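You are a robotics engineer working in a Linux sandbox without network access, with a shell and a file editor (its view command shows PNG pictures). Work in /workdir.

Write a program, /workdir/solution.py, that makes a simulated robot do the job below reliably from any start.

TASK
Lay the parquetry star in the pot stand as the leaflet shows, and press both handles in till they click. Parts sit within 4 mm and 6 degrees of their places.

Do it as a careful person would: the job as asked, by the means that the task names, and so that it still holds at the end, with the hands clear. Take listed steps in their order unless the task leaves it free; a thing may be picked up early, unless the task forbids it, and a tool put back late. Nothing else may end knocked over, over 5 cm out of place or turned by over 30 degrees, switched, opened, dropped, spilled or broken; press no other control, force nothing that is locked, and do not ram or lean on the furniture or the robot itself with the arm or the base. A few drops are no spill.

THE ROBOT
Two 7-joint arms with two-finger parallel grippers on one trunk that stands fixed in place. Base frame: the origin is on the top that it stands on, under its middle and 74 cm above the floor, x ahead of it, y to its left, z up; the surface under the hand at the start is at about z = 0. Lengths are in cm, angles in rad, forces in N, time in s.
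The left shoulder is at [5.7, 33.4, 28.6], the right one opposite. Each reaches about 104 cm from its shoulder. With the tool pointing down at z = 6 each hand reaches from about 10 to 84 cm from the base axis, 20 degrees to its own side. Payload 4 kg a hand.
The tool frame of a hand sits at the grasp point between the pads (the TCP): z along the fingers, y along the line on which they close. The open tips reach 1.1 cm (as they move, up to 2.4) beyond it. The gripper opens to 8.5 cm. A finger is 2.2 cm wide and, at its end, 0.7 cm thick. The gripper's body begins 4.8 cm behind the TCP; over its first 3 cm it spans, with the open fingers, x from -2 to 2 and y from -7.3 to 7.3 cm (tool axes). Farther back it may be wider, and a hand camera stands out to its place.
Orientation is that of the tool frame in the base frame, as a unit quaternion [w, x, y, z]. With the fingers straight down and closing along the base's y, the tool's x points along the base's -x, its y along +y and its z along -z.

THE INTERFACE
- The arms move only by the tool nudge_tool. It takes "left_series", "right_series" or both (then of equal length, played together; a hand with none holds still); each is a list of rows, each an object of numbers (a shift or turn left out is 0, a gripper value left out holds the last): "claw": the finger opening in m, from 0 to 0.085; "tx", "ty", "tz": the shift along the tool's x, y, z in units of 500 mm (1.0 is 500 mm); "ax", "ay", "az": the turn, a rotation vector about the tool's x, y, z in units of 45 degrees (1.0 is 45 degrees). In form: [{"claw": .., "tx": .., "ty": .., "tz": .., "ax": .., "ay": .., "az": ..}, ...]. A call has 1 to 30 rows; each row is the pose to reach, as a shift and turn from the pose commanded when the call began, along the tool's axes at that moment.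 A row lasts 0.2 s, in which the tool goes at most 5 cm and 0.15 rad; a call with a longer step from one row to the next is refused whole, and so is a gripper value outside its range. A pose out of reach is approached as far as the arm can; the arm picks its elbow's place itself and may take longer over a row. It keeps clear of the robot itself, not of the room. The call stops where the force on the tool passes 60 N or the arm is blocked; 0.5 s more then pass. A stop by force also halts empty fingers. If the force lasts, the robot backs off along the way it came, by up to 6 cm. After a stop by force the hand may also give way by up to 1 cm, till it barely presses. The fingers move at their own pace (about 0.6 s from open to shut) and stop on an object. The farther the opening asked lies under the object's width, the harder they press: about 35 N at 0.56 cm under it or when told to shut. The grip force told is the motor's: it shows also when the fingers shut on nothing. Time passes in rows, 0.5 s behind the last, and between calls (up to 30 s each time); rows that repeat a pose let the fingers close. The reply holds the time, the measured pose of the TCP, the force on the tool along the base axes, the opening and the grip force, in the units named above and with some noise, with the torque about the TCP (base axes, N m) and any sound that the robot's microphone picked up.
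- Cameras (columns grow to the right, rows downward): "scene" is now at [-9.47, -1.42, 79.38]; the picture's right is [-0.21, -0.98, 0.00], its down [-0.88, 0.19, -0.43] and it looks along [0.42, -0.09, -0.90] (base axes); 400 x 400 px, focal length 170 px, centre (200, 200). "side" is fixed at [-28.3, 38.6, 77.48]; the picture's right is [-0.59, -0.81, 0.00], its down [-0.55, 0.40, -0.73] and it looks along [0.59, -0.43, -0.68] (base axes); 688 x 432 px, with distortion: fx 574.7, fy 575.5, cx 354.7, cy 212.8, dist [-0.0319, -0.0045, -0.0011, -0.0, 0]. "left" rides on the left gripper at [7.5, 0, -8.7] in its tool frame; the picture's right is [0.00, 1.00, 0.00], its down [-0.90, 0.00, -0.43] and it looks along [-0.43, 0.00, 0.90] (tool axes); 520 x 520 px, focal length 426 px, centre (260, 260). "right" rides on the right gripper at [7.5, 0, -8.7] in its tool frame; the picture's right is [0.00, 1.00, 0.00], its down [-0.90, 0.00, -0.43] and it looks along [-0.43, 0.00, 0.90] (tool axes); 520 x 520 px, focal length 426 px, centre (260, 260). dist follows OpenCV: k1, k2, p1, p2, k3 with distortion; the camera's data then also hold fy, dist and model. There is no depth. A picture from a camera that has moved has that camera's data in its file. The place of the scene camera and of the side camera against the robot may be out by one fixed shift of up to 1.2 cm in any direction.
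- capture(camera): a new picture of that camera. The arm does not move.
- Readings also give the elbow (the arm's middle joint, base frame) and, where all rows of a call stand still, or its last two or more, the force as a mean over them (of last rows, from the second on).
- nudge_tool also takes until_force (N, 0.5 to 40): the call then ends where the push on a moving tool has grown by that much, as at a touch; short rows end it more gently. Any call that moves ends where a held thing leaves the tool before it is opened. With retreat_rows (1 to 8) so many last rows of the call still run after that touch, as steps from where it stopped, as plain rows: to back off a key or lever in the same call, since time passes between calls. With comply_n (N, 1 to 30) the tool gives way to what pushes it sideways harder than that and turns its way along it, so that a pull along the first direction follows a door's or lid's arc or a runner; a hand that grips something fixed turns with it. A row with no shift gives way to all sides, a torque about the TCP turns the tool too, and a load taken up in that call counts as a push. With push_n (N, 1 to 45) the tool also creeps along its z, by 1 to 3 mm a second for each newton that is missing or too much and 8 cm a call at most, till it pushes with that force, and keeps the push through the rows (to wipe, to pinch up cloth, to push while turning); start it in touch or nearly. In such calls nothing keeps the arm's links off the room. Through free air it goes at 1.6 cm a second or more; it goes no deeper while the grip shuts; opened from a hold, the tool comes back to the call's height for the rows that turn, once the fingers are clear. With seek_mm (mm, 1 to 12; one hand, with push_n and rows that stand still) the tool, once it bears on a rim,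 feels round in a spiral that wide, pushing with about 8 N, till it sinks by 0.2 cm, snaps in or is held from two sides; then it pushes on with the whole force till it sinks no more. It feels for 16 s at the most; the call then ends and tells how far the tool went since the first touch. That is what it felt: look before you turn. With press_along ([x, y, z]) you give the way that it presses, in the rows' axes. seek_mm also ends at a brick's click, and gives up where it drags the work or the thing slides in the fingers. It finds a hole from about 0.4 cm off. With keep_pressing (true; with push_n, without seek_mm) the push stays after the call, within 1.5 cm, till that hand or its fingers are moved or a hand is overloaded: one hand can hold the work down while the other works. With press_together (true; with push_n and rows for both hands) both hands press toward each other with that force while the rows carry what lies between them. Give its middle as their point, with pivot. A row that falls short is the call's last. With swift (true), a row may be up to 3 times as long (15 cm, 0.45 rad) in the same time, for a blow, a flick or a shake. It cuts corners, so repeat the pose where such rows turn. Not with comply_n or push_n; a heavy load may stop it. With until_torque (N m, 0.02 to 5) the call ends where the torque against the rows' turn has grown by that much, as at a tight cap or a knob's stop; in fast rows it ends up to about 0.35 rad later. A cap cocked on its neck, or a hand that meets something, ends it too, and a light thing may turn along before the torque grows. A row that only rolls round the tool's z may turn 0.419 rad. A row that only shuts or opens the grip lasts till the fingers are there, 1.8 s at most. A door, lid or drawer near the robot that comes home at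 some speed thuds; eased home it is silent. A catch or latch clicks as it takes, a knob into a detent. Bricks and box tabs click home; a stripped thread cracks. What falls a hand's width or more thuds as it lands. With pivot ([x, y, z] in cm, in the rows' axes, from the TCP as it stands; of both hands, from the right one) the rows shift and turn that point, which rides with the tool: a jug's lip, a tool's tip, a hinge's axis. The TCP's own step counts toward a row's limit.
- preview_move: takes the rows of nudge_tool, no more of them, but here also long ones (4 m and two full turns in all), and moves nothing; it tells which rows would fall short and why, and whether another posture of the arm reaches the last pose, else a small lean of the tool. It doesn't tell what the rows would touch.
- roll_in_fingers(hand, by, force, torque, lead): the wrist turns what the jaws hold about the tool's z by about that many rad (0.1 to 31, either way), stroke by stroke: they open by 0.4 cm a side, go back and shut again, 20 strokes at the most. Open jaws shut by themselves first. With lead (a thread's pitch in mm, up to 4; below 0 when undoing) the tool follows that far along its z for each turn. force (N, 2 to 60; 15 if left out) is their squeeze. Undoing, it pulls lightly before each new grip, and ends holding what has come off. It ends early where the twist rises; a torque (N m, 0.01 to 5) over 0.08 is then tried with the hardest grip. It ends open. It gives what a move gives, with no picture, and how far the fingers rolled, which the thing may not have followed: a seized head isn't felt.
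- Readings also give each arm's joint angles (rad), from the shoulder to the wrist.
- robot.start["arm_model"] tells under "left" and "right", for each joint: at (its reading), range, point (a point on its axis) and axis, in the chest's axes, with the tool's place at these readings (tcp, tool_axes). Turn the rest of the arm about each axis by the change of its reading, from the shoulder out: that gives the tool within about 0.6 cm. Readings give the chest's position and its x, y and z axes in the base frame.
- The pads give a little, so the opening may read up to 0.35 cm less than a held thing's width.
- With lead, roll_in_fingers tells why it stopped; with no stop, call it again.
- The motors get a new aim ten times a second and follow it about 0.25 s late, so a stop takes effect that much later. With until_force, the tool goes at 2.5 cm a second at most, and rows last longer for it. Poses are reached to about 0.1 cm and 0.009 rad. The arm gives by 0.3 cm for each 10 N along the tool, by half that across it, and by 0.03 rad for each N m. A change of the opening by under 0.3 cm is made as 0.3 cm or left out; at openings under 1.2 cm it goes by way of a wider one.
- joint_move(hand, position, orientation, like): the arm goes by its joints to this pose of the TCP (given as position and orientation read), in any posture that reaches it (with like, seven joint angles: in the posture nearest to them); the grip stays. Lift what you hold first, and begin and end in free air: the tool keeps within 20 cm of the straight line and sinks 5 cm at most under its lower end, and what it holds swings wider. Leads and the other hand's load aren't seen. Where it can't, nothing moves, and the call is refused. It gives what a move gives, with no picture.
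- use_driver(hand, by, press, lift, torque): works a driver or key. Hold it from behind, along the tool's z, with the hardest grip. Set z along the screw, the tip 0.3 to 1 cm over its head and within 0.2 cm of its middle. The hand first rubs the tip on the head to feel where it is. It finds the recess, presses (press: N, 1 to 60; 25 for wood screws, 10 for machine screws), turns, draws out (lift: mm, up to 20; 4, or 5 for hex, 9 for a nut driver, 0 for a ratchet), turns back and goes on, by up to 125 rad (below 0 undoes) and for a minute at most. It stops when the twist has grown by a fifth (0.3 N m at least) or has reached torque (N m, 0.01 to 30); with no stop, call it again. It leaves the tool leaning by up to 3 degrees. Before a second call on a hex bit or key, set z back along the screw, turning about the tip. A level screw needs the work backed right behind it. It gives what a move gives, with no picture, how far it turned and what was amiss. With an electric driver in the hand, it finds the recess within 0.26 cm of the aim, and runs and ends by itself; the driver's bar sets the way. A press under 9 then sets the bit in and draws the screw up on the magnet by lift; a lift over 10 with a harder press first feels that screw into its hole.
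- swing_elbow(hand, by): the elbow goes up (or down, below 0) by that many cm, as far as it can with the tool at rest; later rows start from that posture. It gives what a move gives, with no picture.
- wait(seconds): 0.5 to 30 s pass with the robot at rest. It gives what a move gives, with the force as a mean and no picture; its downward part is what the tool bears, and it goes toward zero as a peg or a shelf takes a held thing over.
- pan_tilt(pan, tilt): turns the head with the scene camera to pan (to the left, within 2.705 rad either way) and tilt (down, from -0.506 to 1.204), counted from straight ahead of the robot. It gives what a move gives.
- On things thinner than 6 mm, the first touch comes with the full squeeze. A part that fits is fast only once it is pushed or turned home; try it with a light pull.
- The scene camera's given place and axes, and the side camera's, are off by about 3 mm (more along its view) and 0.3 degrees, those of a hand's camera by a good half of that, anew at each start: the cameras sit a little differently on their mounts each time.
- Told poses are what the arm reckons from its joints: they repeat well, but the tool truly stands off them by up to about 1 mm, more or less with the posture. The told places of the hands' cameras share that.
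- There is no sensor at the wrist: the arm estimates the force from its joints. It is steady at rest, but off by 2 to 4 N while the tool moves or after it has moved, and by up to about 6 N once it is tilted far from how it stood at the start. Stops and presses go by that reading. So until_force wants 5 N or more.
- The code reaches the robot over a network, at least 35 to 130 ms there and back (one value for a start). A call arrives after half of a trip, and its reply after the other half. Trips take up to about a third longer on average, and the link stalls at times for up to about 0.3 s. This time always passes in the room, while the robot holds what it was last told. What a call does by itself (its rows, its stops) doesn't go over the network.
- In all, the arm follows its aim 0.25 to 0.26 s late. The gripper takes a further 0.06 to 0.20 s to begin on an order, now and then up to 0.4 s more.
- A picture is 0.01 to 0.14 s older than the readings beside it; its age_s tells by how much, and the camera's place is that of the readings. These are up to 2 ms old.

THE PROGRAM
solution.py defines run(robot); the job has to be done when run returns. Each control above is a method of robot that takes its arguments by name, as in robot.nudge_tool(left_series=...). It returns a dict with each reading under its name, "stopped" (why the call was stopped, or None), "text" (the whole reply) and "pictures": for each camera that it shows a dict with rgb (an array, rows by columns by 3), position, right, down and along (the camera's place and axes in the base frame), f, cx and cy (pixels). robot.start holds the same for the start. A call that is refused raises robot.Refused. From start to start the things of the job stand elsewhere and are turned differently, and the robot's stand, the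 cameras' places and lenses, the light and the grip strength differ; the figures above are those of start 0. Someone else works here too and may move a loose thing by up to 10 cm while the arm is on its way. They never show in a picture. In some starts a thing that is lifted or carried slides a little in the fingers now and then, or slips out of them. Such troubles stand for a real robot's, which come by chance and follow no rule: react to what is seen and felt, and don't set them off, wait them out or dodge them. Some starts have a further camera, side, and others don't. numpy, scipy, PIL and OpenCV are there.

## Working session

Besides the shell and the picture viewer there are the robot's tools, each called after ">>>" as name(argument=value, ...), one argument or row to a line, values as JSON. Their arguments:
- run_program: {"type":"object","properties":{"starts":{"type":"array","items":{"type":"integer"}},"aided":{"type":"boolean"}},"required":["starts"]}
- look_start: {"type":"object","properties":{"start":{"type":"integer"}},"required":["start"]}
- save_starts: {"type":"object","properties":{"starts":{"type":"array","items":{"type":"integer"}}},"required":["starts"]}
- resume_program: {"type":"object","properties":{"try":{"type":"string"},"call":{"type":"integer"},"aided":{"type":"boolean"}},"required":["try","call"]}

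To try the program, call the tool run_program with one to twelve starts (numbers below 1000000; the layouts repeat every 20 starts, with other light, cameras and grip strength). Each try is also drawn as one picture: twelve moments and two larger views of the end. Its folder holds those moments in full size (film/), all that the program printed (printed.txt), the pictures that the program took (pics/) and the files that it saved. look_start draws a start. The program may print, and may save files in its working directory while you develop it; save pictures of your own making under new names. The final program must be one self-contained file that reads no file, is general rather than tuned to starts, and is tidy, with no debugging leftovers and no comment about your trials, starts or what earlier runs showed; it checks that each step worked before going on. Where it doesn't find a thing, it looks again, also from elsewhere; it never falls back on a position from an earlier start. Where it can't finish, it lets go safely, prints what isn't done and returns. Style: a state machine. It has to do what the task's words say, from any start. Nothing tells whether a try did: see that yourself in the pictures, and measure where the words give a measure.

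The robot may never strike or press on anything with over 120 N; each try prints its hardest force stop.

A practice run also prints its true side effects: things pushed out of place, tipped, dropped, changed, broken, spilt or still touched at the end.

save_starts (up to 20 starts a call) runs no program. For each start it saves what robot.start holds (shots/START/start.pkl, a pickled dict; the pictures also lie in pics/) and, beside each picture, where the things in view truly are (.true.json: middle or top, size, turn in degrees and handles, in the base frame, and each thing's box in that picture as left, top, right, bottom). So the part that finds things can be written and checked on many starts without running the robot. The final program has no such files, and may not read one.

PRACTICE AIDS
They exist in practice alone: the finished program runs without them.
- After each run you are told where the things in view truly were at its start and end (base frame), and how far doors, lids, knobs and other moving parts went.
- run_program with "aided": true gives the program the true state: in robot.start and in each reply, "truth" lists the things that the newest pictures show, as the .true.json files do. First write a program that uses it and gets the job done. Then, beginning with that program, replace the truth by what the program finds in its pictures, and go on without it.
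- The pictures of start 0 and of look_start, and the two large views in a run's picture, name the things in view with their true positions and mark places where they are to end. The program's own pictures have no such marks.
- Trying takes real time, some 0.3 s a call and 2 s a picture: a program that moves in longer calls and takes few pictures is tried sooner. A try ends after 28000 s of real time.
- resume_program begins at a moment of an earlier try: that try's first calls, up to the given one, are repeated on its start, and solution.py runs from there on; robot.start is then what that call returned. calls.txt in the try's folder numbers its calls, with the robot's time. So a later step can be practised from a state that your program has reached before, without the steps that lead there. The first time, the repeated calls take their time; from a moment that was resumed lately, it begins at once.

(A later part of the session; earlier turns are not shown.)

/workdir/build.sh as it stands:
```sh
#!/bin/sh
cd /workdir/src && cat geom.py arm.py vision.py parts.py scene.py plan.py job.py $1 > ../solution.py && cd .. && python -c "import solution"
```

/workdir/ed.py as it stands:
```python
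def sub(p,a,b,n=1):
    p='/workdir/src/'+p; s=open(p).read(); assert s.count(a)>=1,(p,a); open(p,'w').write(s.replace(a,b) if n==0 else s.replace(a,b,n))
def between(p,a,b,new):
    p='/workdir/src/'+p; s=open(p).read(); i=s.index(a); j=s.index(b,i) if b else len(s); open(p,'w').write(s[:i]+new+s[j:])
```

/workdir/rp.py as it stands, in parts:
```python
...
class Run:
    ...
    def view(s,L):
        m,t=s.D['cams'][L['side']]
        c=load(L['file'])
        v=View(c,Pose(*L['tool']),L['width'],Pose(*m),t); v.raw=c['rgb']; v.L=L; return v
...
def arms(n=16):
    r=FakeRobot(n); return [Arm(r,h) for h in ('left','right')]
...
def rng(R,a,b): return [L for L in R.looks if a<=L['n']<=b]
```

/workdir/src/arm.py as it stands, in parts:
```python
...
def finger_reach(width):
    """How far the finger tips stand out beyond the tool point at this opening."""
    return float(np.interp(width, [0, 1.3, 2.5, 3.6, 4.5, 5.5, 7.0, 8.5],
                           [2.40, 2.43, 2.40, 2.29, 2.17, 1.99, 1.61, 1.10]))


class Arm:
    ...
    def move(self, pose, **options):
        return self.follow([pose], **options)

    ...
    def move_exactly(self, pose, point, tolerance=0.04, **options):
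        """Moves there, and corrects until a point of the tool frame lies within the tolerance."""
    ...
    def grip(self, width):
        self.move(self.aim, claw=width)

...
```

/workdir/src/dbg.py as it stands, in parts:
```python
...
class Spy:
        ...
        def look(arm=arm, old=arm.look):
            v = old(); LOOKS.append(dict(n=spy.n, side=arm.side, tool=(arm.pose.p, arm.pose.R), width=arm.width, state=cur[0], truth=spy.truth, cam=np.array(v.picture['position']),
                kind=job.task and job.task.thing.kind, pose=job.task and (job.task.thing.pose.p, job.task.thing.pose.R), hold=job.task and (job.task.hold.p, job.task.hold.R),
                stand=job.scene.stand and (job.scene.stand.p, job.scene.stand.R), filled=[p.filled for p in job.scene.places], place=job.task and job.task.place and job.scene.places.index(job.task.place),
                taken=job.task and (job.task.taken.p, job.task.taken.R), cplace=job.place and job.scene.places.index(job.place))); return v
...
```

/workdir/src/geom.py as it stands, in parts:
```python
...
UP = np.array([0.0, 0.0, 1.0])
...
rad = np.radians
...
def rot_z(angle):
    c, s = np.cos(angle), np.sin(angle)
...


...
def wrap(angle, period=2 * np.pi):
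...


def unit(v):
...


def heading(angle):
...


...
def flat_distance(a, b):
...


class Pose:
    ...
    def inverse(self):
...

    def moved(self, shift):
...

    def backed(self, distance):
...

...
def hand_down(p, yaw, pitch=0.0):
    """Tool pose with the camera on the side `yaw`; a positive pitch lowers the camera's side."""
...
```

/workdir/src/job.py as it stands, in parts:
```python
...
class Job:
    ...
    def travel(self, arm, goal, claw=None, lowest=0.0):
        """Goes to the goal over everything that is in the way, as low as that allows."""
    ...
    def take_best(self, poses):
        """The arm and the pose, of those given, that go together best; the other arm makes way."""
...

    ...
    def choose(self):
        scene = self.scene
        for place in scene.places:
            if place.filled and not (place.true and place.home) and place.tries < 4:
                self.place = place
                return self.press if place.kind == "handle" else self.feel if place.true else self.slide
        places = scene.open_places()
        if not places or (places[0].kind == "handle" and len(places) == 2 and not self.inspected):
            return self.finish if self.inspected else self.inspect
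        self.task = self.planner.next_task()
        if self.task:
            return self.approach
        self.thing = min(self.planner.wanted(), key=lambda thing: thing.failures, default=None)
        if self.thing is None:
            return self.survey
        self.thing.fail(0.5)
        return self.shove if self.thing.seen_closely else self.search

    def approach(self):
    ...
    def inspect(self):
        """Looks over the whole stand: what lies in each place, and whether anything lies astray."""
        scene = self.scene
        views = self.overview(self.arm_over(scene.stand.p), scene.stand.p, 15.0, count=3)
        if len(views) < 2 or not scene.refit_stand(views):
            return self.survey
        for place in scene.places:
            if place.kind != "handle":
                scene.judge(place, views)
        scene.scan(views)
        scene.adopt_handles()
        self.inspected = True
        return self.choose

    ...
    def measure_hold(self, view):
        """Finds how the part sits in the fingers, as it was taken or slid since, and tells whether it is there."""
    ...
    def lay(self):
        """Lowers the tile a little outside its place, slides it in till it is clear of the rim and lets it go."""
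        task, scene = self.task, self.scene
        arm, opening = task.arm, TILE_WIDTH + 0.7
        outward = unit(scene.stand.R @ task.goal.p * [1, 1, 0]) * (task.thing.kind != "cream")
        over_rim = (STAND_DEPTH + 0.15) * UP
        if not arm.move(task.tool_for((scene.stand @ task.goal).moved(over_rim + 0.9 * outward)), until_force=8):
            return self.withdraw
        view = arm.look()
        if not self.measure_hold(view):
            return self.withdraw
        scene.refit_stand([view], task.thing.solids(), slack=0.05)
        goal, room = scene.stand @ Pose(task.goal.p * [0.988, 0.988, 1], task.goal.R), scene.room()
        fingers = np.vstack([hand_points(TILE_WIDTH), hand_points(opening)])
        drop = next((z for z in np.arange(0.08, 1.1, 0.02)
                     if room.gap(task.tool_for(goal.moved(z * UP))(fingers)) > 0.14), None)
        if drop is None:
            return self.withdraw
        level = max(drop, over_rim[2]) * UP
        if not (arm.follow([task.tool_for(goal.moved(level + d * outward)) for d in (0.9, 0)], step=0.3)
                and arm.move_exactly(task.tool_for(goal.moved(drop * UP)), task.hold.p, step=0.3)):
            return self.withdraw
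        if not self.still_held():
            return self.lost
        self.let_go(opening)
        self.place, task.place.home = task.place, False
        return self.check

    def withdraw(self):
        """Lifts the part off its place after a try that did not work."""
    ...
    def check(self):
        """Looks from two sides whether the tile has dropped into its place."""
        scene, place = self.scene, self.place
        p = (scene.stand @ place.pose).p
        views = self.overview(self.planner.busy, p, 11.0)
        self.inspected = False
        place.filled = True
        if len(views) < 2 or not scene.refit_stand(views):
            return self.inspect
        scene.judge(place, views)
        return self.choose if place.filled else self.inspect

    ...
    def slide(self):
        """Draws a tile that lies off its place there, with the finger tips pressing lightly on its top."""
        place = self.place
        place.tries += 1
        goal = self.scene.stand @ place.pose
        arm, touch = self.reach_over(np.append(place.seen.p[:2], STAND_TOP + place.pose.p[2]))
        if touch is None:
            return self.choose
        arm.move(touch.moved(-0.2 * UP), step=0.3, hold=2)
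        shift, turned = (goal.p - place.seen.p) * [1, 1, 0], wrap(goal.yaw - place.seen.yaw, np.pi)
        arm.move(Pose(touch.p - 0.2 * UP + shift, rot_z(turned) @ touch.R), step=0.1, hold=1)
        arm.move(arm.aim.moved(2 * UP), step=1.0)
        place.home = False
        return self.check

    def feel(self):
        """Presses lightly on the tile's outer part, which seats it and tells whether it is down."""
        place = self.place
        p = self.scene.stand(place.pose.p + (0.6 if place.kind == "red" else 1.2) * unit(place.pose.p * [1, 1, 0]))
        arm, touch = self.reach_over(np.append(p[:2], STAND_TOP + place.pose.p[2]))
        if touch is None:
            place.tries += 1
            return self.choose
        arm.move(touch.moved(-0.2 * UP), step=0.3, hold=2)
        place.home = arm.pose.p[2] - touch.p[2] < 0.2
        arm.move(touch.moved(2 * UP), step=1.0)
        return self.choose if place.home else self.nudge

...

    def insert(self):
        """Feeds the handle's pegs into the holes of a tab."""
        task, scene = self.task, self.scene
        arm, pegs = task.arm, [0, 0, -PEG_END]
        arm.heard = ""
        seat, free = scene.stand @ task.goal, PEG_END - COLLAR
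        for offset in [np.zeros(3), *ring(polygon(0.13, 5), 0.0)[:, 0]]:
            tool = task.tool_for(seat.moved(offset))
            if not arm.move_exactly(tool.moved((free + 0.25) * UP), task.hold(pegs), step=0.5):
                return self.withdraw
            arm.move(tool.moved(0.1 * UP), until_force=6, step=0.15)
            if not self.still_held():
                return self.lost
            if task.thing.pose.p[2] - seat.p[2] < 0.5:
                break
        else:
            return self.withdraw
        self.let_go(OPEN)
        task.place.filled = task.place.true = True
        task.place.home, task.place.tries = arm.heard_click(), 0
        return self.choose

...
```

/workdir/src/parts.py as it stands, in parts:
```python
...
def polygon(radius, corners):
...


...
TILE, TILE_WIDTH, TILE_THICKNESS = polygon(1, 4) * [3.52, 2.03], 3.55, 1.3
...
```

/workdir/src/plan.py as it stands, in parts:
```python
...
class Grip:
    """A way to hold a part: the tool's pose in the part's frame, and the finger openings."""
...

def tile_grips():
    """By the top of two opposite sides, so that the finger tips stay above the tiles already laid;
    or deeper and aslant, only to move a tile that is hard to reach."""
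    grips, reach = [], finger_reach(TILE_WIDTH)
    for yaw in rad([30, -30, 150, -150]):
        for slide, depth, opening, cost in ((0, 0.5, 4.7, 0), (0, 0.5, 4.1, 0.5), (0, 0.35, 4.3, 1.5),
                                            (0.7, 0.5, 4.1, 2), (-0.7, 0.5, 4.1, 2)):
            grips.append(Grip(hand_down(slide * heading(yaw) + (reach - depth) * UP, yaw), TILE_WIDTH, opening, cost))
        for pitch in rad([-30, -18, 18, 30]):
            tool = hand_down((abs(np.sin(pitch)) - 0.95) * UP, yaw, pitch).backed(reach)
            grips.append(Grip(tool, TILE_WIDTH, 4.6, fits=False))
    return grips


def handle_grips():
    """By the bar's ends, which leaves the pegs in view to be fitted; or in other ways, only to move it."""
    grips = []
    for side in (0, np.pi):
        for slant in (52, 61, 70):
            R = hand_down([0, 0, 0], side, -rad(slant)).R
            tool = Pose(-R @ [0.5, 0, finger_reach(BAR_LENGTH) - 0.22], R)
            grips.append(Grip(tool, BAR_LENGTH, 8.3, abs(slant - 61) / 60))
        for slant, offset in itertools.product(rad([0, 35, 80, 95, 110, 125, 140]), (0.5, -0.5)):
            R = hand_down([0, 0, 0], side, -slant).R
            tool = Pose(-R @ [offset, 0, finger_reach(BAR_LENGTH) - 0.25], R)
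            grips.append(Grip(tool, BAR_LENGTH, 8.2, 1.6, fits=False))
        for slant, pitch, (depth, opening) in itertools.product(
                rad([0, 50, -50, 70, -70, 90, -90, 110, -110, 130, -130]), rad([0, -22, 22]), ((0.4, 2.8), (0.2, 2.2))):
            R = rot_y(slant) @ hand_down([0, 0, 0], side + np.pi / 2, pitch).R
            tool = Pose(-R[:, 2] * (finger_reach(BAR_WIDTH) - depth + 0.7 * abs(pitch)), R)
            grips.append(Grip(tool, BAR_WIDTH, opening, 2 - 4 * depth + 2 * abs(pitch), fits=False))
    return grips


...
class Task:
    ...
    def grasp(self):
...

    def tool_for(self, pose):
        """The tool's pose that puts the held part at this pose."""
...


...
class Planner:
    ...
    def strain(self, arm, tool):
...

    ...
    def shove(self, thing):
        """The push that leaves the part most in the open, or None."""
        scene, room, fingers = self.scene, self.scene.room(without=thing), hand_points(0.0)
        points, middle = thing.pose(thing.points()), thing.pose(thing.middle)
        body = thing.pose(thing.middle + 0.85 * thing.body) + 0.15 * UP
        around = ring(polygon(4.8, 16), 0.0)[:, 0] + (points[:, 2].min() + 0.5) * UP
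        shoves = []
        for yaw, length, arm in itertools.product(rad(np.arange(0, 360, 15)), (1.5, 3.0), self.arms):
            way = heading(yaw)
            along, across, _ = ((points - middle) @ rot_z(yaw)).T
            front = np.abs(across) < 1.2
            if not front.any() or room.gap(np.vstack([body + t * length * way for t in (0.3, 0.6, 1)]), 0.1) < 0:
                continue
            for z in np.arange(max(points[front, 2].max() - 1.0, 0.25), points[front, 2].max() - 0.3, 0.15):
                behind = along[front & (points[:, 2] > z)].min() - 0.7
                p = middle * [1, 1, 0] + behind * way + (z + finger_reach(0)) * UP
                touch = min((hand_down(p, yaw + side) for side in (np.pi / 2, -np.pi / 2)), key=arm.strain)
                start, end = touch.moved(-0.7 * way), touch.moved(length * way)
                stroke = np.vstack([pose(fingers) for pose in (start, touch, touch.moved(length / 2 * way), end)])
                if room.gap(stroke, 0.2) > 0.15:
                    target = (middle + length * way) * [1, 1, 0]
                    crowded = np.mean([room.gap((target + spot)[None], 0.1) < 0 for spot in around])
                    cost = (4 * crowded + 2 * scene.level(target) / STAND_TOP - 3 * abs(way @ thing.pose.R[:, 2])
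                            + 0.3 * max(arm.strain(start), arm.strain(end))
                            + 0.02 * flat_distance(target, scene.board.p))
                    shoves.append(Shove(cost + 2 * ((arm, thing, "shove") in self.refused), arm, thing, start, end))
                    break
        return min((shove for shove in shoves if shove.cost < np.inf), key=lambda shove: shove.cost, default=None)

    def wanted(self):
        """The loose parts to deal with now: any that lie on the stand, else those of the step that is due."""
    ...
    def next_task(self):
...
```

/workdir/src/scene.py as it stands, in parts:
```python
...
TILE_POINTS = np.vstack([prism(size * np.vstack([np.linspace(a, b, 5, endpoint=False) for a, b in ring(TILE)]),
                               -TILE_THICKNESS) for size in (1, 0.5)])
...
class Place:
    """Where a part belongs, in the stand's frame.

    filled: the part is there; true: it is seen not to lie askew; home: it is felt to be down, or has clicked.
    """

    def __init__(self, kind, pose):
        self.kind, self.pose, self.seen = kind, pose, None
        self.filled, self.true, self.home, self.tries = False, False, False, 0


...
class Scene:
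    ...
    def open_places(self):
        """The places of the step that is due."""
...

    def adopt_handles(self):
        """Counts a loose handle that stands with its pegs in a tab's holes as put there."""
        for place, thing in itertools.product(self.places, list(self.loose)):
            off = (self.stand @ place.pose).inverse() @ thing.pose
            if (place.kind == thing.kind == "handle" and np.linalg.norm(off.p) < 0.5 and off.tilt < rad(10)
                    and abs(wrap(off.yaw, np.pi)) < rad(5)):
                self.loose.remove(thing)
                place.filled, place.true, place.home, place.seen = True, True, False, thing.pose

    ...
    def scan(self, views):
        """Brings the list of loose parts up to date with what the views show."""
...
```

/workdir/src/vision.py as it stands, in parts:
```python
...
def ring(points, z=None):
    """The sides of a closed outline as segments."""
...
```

View /workdir/v/a.png

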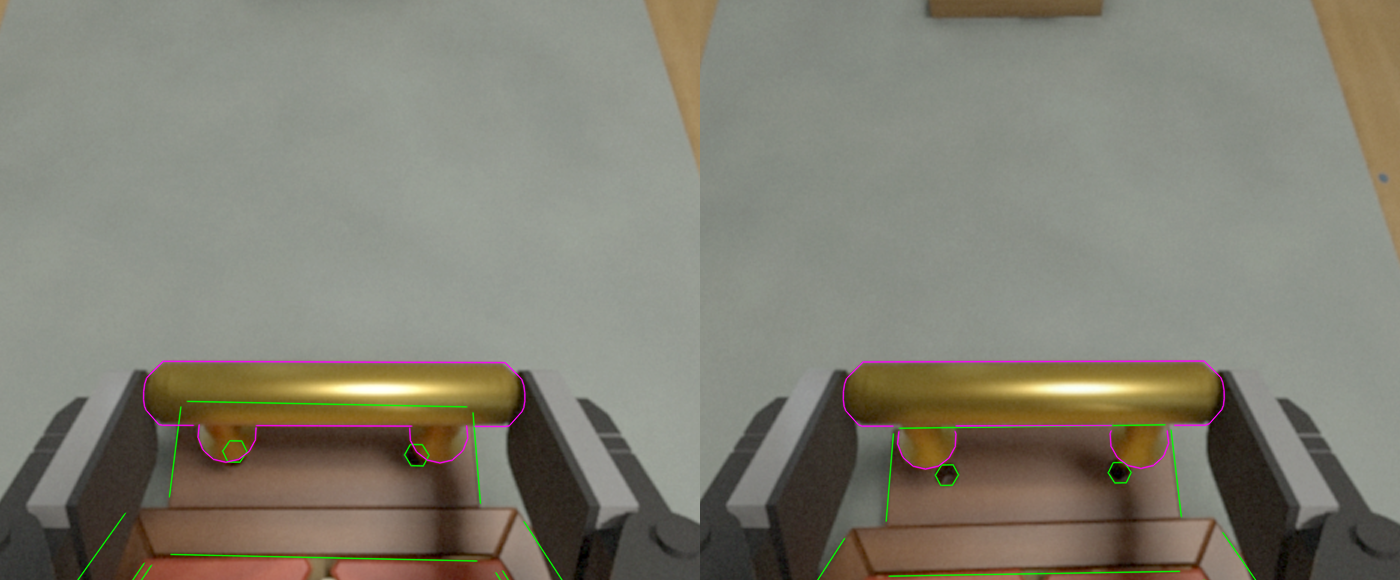

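```bash
cd /workdir && cat > e1.py <<'EOF'
from ed import *
between('plan.py','def tile_grips','def handle_grips','''def tile_grips():
    """By the top of two opposite sides, so that the finger tips stay above the tiles already laid;
    or deeper, aslant or by two corners, only to move a tile that is hard to reach."""
    def deep(yaw, pitch, width, cost):
        tool = hand_down((abs(np.sin(rad(pitch))) - 0.95) * UP, rad(yaw), rad(pitch)).backed(finger_reach(width))
        return Grip(tool, width, width + 1.1, cost, fits=False)

    grips, reach = [], finger_reach(TILE_WIDTH)
    for yaw in (30, -30, 150, -150):
        for slide, depth, opening, cost in ((0, 0.5, 4.7, 0), (0, 0.5, 4.1, 0.5), (0, 0.35, 4.3, 1.5),
                                            (0.7, 0.5, 4.1, 2), (-0.7, 0.5, 4.1, 2)):
            tool = hand_down(slide * heading(rad(yaw)) + (reach - depth) * UP, rad(yaw))
            grips.append(Grip(tool, TILE_WIDTH, opening, cost))
        grips += [deep(yaw, pitch, TILE_WIDTH, 0) for pitch in (-30, -18, 18, 30)]
    return grips + [deep(yaw, pitch, width, 2) for yaw, width in ((0, 4.0), (180, 4.0), (90, 6.65), (-90, 6.65))
                    for pitch in (0, -20, 20)]


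''')
# shove: with the finger's back or with its side
sub('plan.py','''        for yaw, length, arm in itertools.product(rad(np.arange(0, 360, 15)), (1.5, 3.0), self.arms):
            way = heading(yaw)''','''        for yaw, length, arm, (turned, half) in itertools.product(
                rad(np.arange(0, 360, 15)), (1.5, 3.0), self.arms, ((np.pi / 2, 0.7), (0, 1.1))):
            way = heading(yaw)''')
sub('plan.py','''.min() - 0.7
''','''.min() - half
''')
sub('plan.py','''(hand_down(p, yaw + side) for side in (np.pi / 2, -np.pi / 2))''','''(hand_down(p, yaw + turned + side) for side in (0, np.pi))''')
sub('plan.py','''+ 0.3 * max(arm.strain(start), arm.strain(end))
                            + 0.02 * flat_distance(target, scene.board.p))''','''+ 0.3 * max(arm.strain(start), arm.strain(end)) + half
                            + 0.02 * flat_distance(target, scene.board.p)
                            + 0.4 * max(0.0, scene.leaflet.inverse()(target)[0] + 7))''')
# doubted places
sub('scene.py','''    filled: the part is there; true: it is seen not to lie askew; home: it is felt to be down, or has clicked.
''','''    filled: the part is there; true: it is seen not to lie askew; home: it is felt to be down, or has clicked;
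    perched: a tile that seems to be there is felt to stand too high, and counts as loose.
''')
sub('scene.py','''        self.filled, self.true, self.home, self.tries = False, False, False, 0
''','''        self.filled = self.true = self.home = self.perched = False
        self.tries = 0
''')
sub('scene.py','''    def adopt_handles(self):''','''    def half_laid(self):
        """A loose tile that lies partly in a free place of its colour, and that place; or None."""
        for place, thing in itertools.product(self.open_places(), self.loose):
            off = (self.stand @ place.pose).inverse() @ thing.pose
            if (place.kind == thing.kind != "handle" and np.hypot(*off.p[:2]) < 2.5 and off.tilt < rad(35)
                    and abs(wrap(off.yaw, np.pi)) < rad(20) and place.tries < 5):
                return thing, place
        return None

    def adopt_handles(self):''')
between('job.py','''        for place in scene.places:
            if place.filled and not (place.true and place.home)''','''        places = scene.open_places()''','''        for place in scene.places:
            if place.filled and not (place.true and place.home) and place.tries < 6:
                self.place = place
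                return self.press if place.kind == "handle" else self.slide if place.home else self.feel
''')
sub('job.py','''            return self.approach
        self.thing = min(''','''            return self.approach
        if scene.half_laid():
            thing, self.place = scene.half_laid()
            self.place.seen = thing.pose
            scene.loose.remove(thing)
            return self.nudge
        self.thing = min(''')
sub('job.py','''            if place.kind != "handle":
                scene.judge''','''            if place.kind != "handle" and not place.perched:
                scene.judge''')
sub('job.py','''        self.place, task.place.home = task.place, False
        return self.check''','''        self.place, task.place.tries = task.place, 0
        return self.check''')
sub('job.py','''        place.filled = True
        if len(views) < 2''','''        place.filled, place.home, place.perched = True, False, False
        if len(views) < 2''')
sub('job.py','''        place.home = False
        return self.check

    def feel''','''        return self.check

    def feel''')
between('job.py','''        return self.choose if place.home else self.nudge''','    def insert(self','''        if place.home or not place.tries:
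            return self.choose if place.home else self.nudge
        place.filled, place.perched = False, True
        return self.inspect

    def nudge(self):
        """Pushes a tile that rests on the rim or on a neighbour into its place, from behind."""
        scene, place = self.scene, self.place
        place.tries += 1
        goal = scene.stand @ place.pose
        shift = (goal.p - place.seen.p) * [1, 1, 0]
        way = unit(shift * (np.linalg.norm(shift) > 0.45) + 0.2 * unit((scene.stand.p - goal.p) * [1, 1, 0]))
        yaw = np.arctan2(way[1], way[0])
        along, across, _ = ((goal(TILE_POINTS) - goal.p) @ rot_z(yaw)).T
        p = goal.p + (along[np.abs(across) < 0.8].min() - 1.1 + 0.06 * place.tries) * way + (finger_reach(0) + 0.2) * UP
        arm, end = self.take_best([hand_down(p, yaw + turned) for turned in (0, np.pi)])
        start = end.moved(-(1.0 + np.linalg.norm(shift)) * way)
        if self.travel(arm, start.moved(3 * UP), claw=0) and arm.move(start, until_force=7, step=1.0):
            arm.move(end, until_force=10, step=0.15)
            arm.move(arm.aim.moved(-way), step=0.5)
        arm.move(arm.aim.moved(3 * UP))
        return self.check

''')
between('job.py','''        for offset in [np.zeros(3), *ring(polygon(0.13''','''            arm.move(tool.moved(0.1 * UP), until_force=6''','''        for offset in [np.zeros(3), *ring(polygon(0.2 if task.thing.failures % 1 else 0.13, 5), 0.0)[:, 0]]:
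            above = seat.moved(offset + (free + 0.25) * UP)
            if offset.any() and not (arm.move(task.tool_for(above), step=0.5) and self.measure_hold(arm.look())):
                return self.withdraw
            if not arm.move_exactly(task.tool_for(above), task.hold(pegs), step=0.5):
                return self.withdraw
            tool = task.tool_for(seat.moved(offset))
''')
EOF
python e1.py && ./build.sh dbg.py && sed -n '/def insert/,/def press/p' src/job.py && cat > t17.py <<'EOF'
from u5 import *
R=Run('022_start301')
for a,b in ((113,124),(152,162),(286,296)):
    Ls=rng(R,a,b)[:3]; V=[R.view(L) for L in Ls]; S=R.scene(Ls[-1]); S.scan(V)
    P=Planner(S,arms()); t0=time.time(); t=P.next_task(); print(t and (t.thing.pose.p,t.arm.side,t.cost,t.place,t.grip.width,t.grasp().R[:,2],t.goal.p),time.time()-t0)
    th=P.wanted()[0]; t0=time.time(); s=P.shove(th); print(s and (s.cost,s.start.p,s.end.p),time.time()-t0)
EOF
python t17.py
```

```text
    def insert(self):
        """Feeds the handle's pegs into the holes of a tab."""
        task, scene = self.task, self.scene
        arm, pegs = task.arm, [0, 0, -PEG_END]
        arm.heard = ""
        seat, free = scene.stand @ task.goal, PEG_END - COLLAR
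        for offset in [np.zeros(3), *ring(polygon(0.2 if task.thing.failures % 1 else 0.13, 5), 0.0)[:, 0]]:
            above = seat.moved(offset + (free + 0.25) * UP)
            if offset.any() and not (arm.move(task.tool_for(above), step=0.5) and self.measure_hold(arm.look())):
                return self.withdraw
            if not arm.move_exactly(task.tool_for(above), task.hold(pegs), step=0.5):
                return self.withdraw
            tool = task.tool_for(seat.moved(offset))
            arm.move(tool.moved(0.1 * UP), until_force=6, step=0.15)
            if not self.still_held():
                return self.lost
            if task.thing.pose.p[2] - seat.p[2] < 0.5:
                break
        else:
            return self.withdraw
        self.let_go(OPEN)
        task.place.filled = task.place.true = True
        task.place.home, task.place.tries = arm.heard_click(), 0
        return self.choose

    def press(self):
(array([46.6 ,  8.65,  2.11]), 'left', 2.039971991626845, None, 6.65, array([-0.02,  0.01, -1.  ]), array([30.  , 19.03,  2.2 ])) 1.9014697074890137
(np.float64(3.1936887311618265), array([48.43, 12.2 ,  4.09]), array([47.33, 10.3 ,  4.09])) 0.8474597930908203
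(array([47.77,  9.28,  1.32]), 'right', 2.42482646467375, None, 6.65, array([-0.,  0., -1.]), array([30.  , 19.03,  2.2 ])) 1.903001070022583
None 0.4836921691894531
(array([48.4 ,  2.3 ,  1.34]), 'right', 2.314228487006752, None, 6.65, array([-0., -0., -1.]), array([40.  , 11.03,  2.2 ])) 1.4104125499725342
None 0.2615652084350586
```

```bash
cd /workdir && ls && wc -l src/*.py solution.py && cat build.sh && cat lg.sh && cat src/dbg.py
```

```text
all.txt
base.py
build.sh
cal.py
dv.py
e1.py
ed.py
ev.py
lg.sh
lib.py
mont.py
pics
rp.py
runs
shots
solution.py
src
start0
t1.py
t10.py
t11.py
t12.py
t13.py
t14.py
t15.py
t16.py
t17.py
t2.py
t3.py
t4.py
t5.py
t6.py
t7.py
t8.py
t9.py
u1.py
u2.py
u3.py
u4.py
u5.py
u6.py
v
   221 src/arm.py
    78 src/dbg.py
   104 src/geom.py
   540 src/job.py
   261 src/parts.py
   248 src/plan.py
   362 src/scene.py
   279 src/vision.py
  2093 solution.py
  4186 total
#!/bin/sh
cd /workdir/src && cat geom.py arm.py vision.py parts.py scene.py plan.py job.py $1 > ../solution.py && cd .. && python -c "import solution"
#!/bin/sh
# lg.sh RUN [from-call] [lines]: the unusual lines of a log
for d in runs/$1*; do echo "== $d"; awk -v f=${2:-0} '/^ *[0-9]+ +[0-9]+s/{n=$1} n>=f' $d/log.txt | grep -vE 'approach>pick|pick>carry|carry>align|align>(lay|insert)|lay>check|choose>(approach|feel|nudge|press|inspect)|check>choose|feel>choose' | sed -E 's/ cpu .*//; s/hand would fall short: row [0-9, ]*//; s/\(1 is at the shoulder\)//; s/; the commanded pose.*//; s/stopped=stopped in //; s/the force on the tool changed by as much as was asked/touch/' | cut -c1-150 | head -${3:-25}; done


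import pickle, time, traceback
np.set_printoptions(precision=2, suppress=True, linewidth=200)
LOG, LOOKS, PERCH = [], [], False
class Spy:
    def __init__(s, r): s.r = r; s.start = r.start; s.Refused = r.Refused; s.n = 0; s.truth = []; s.t = 0; s.events = []
    def __getattr__(s, n):
        def f(**k):
            s.n += 1
            try: d = getattr(s.r, n)(**k)
            except s.Refused as e:
                LOG.append(f'    [{s.n}] {n} REFUSED {str(e)[:160]}'); raise
            T = d.get('truth')
            if T is not None: s.truth = T.get('things', []) if isinstance(T, dict) else T
            s.t = d.get('time_s', s.t)
            if n == 'preview_move':
                if 'short' in d['text']: LOG.append(f'    [{s.n}] preview {d["text"][:260]!r}')
            elif n == 'joint_move': LOG.append(f'    [{s.n}] joint_move {d.get("stopped")} dq {np.abs(np.array(d[k["hand"] + "_joint angles"]) - k["like"]).max():.2f}')
            elif d.get('stopped') or d.get('heard'): LOG.append(f'    [{s.n}] {n} stopped={d.get("stopped")} heard={d.get("heard")} F={d.get("left_force")} {d.get("right_force")}')
            return d
        return f
def terr(spy, kind, pose):
    P = pose([0, 0, -1.7 if kind == 'handle' else -.65]); T = [t for t in spy.truth if kind in t['name']]
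    if not T: return ''
    t = min(T, key=lambda t: flat_distance(P, t['centre']))
    yaw = np.degrees(pose.yaw if kind != 'handle' else np.arctan2(pose.R[1, 1], pose.R[0, 1]) + np.pi / 2)
    return f"err {P - t['centre']} yaw {wrap(yaw - t['yaw'], 180):.1f} tilt {np.degrees(pose.tilt):.1f}/{t['tilt']}"
def run(robot):
    spy = Spy(robot); job = Job(spy); cur = ['']; t0 = time.time()
    for arm in job.arms:
        def look(arm=arm, old=arm.look):
            v = old(); LOOKS.append(dict(n=spy.n, side=arm.side, tool=(arm.pose.p, arm.pose.R), width=arm.width, state=cur[0], truth=spy.truth, cam=np.array(v.picture['position']),
                kind=job.task and job.task.thing.kind, pose=job.task and (job.task.thing.pose.p, job.task.thing.pose.R), hold=job.task and (job.task.hold.p, job.task.hold.R),
                stand=job.scene.stand and (job.scene.stand.p, job.scene.stand.R), filled=[p.filled for p in job.scene.places], place=job.task and job.task.place and job.scene.places.index(job.task.place),
                taken=job.task and (job.task.taken.p, job.task.taken.R), cplace=job.place and job.scene.places.index(job.place))); return v
        arm.look = look
        def settle(reply, goal, arm=arm, old=arm.settle):
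            ok = old(reply, goal)
            if not ok and not arm.stopped and cur[0] != 'press': LOG.append(f'    [{spy.n}] short {arm.side} {arm.pose.p - goal.p} {np.linalg.norm(rotvec(arm.pose.R @ goal.R.T)):.3f} q {arm.joints}')
            return ok
        arm.settle = settle
    names = [n for n in 'retract correct survey choose approach refuse search pick lost carry align put_aside lay withdraw check insert press review inspect regain_stand nudge feel relocate shove slide'.split() if hasattr(job, n)]
    for n in names:
        def st(n=n, old=getattr(job, n)):
            cur[0] = n; c0 = time.process_time(); k = len(LOG); n0 = spy.n
            try: nxt = old()
            except Exception as e:
                if not isinstance(e, spy.Refused): LOG.append(traceback.format_exc()); print('EXC', LOG[-1][-300:])
                raise
            t = job.task; info = ''
            if n == 'survey': info = ' '.join(f'{k}:{sum(x.kind == k for x in job.scene.loose)}' for k in ORDER)
            elif n == 'choose' and t and nxt.__name__ == 'approach': info = f'{t.thing.kind} {t.thing.pose.p} {t.arm.side} w{t.grip.width}/{t.grip.opening} cost {t.cost:.1f} -> {job.scene.places.index(t.place) if t.place else t.goal.p} {"SWING" * t.swings}'
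            elif n in ('search', 'shove'): info = ' '.join(f'{x.kind} {x.pose.p} {terr(spy, x.kind, x.pose)}' for x in job.scene.loose if flat_distance(x.pose.p, job.thing.pose.p) < 6)
            elif n in ('approach', 'align'): info = terr(spy, t.thing.kind, t.thing.pose)
            if n in ('align', 'lay', 'insert'): d = t.hold @ t.grip.tool; info += f' hold {t.hold.p - t.grip.tool.inverse().p} {np.degrees(rotvec(d.R))} stand {job.scene.stand.p} {np.degrees(job.scene.stand.yaw):.1f}'
            if n in ('check', 'feel'): info = terr(spy, job.place.kind, job.scene.stand @ job.place.pose)
            if n == 'check' and job.place.seen: o = (job.scene.stand @ job.place.pose).inverse() @ job.place.seen; info += f' off {o.p} {np.degrees(o.yaw):.1f}'
            if n == 'inspect': info = ''.join('.ftD'[int(p.filled) + int(p.true) + int(p.home)] for p in job.scene.places) + str([(x.kind, x.pose.p) for x in job.scene.loose if job.scene.over_stand(x)])
            LOG.insert(k, f'{n0:4d} {spy.t:5.0f}s {n}>{nxt.__name__} {info} cpu {time.process_time() - c0:.1f}')
            return nxt
        st.__name__ = n; setattr(job, n, st)
    if PERCH:
        old_lay = job.lay; rng = np.random.default_rng(int(robot.start['left_position'][0] * 100))
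        def lay():
            t = job.task
            if t.thing.kind == 'red' and not t.thing.failures:
                o = unit(t.goal.p * [1, 1, 0]); t.goal = t.goal.moved(rng.uniform(.1, .45) * o + rng.uniform(-.2, .2) * np.cross(UP, o))
            return old_lay()
        job.lay = lay
    job.STEP_LIMIT = 260
    try: job.run()
    except Exception: LOG.append(traceback.format_exc()); print(LOG[-1][-700:])
    open('log.txt', 'w').write('\n'.join(LOG) + '\n')
    S = job.scene; pk = lambda p: p and (p.p, p.R)
    pickle.dump(dict(looks=LOOKS, cams={a.side: (pk(a.mount), a.tint) for a in job.arms}, board=pk(S.board), leaflet=pk(S.leaflet)), open('looks.pkl', 'wb'))
    from collections import Counter
    print(f'{spy.t:.0f}s sim {time.time() - t0:.0f}s real', {k: v for k, v in Counter(l.split()[2].split('>')[0] for l in LOG if l[:4].strip().isdigit()).items() if k not in ('choose', 'carry', 'align', 'check')})
```

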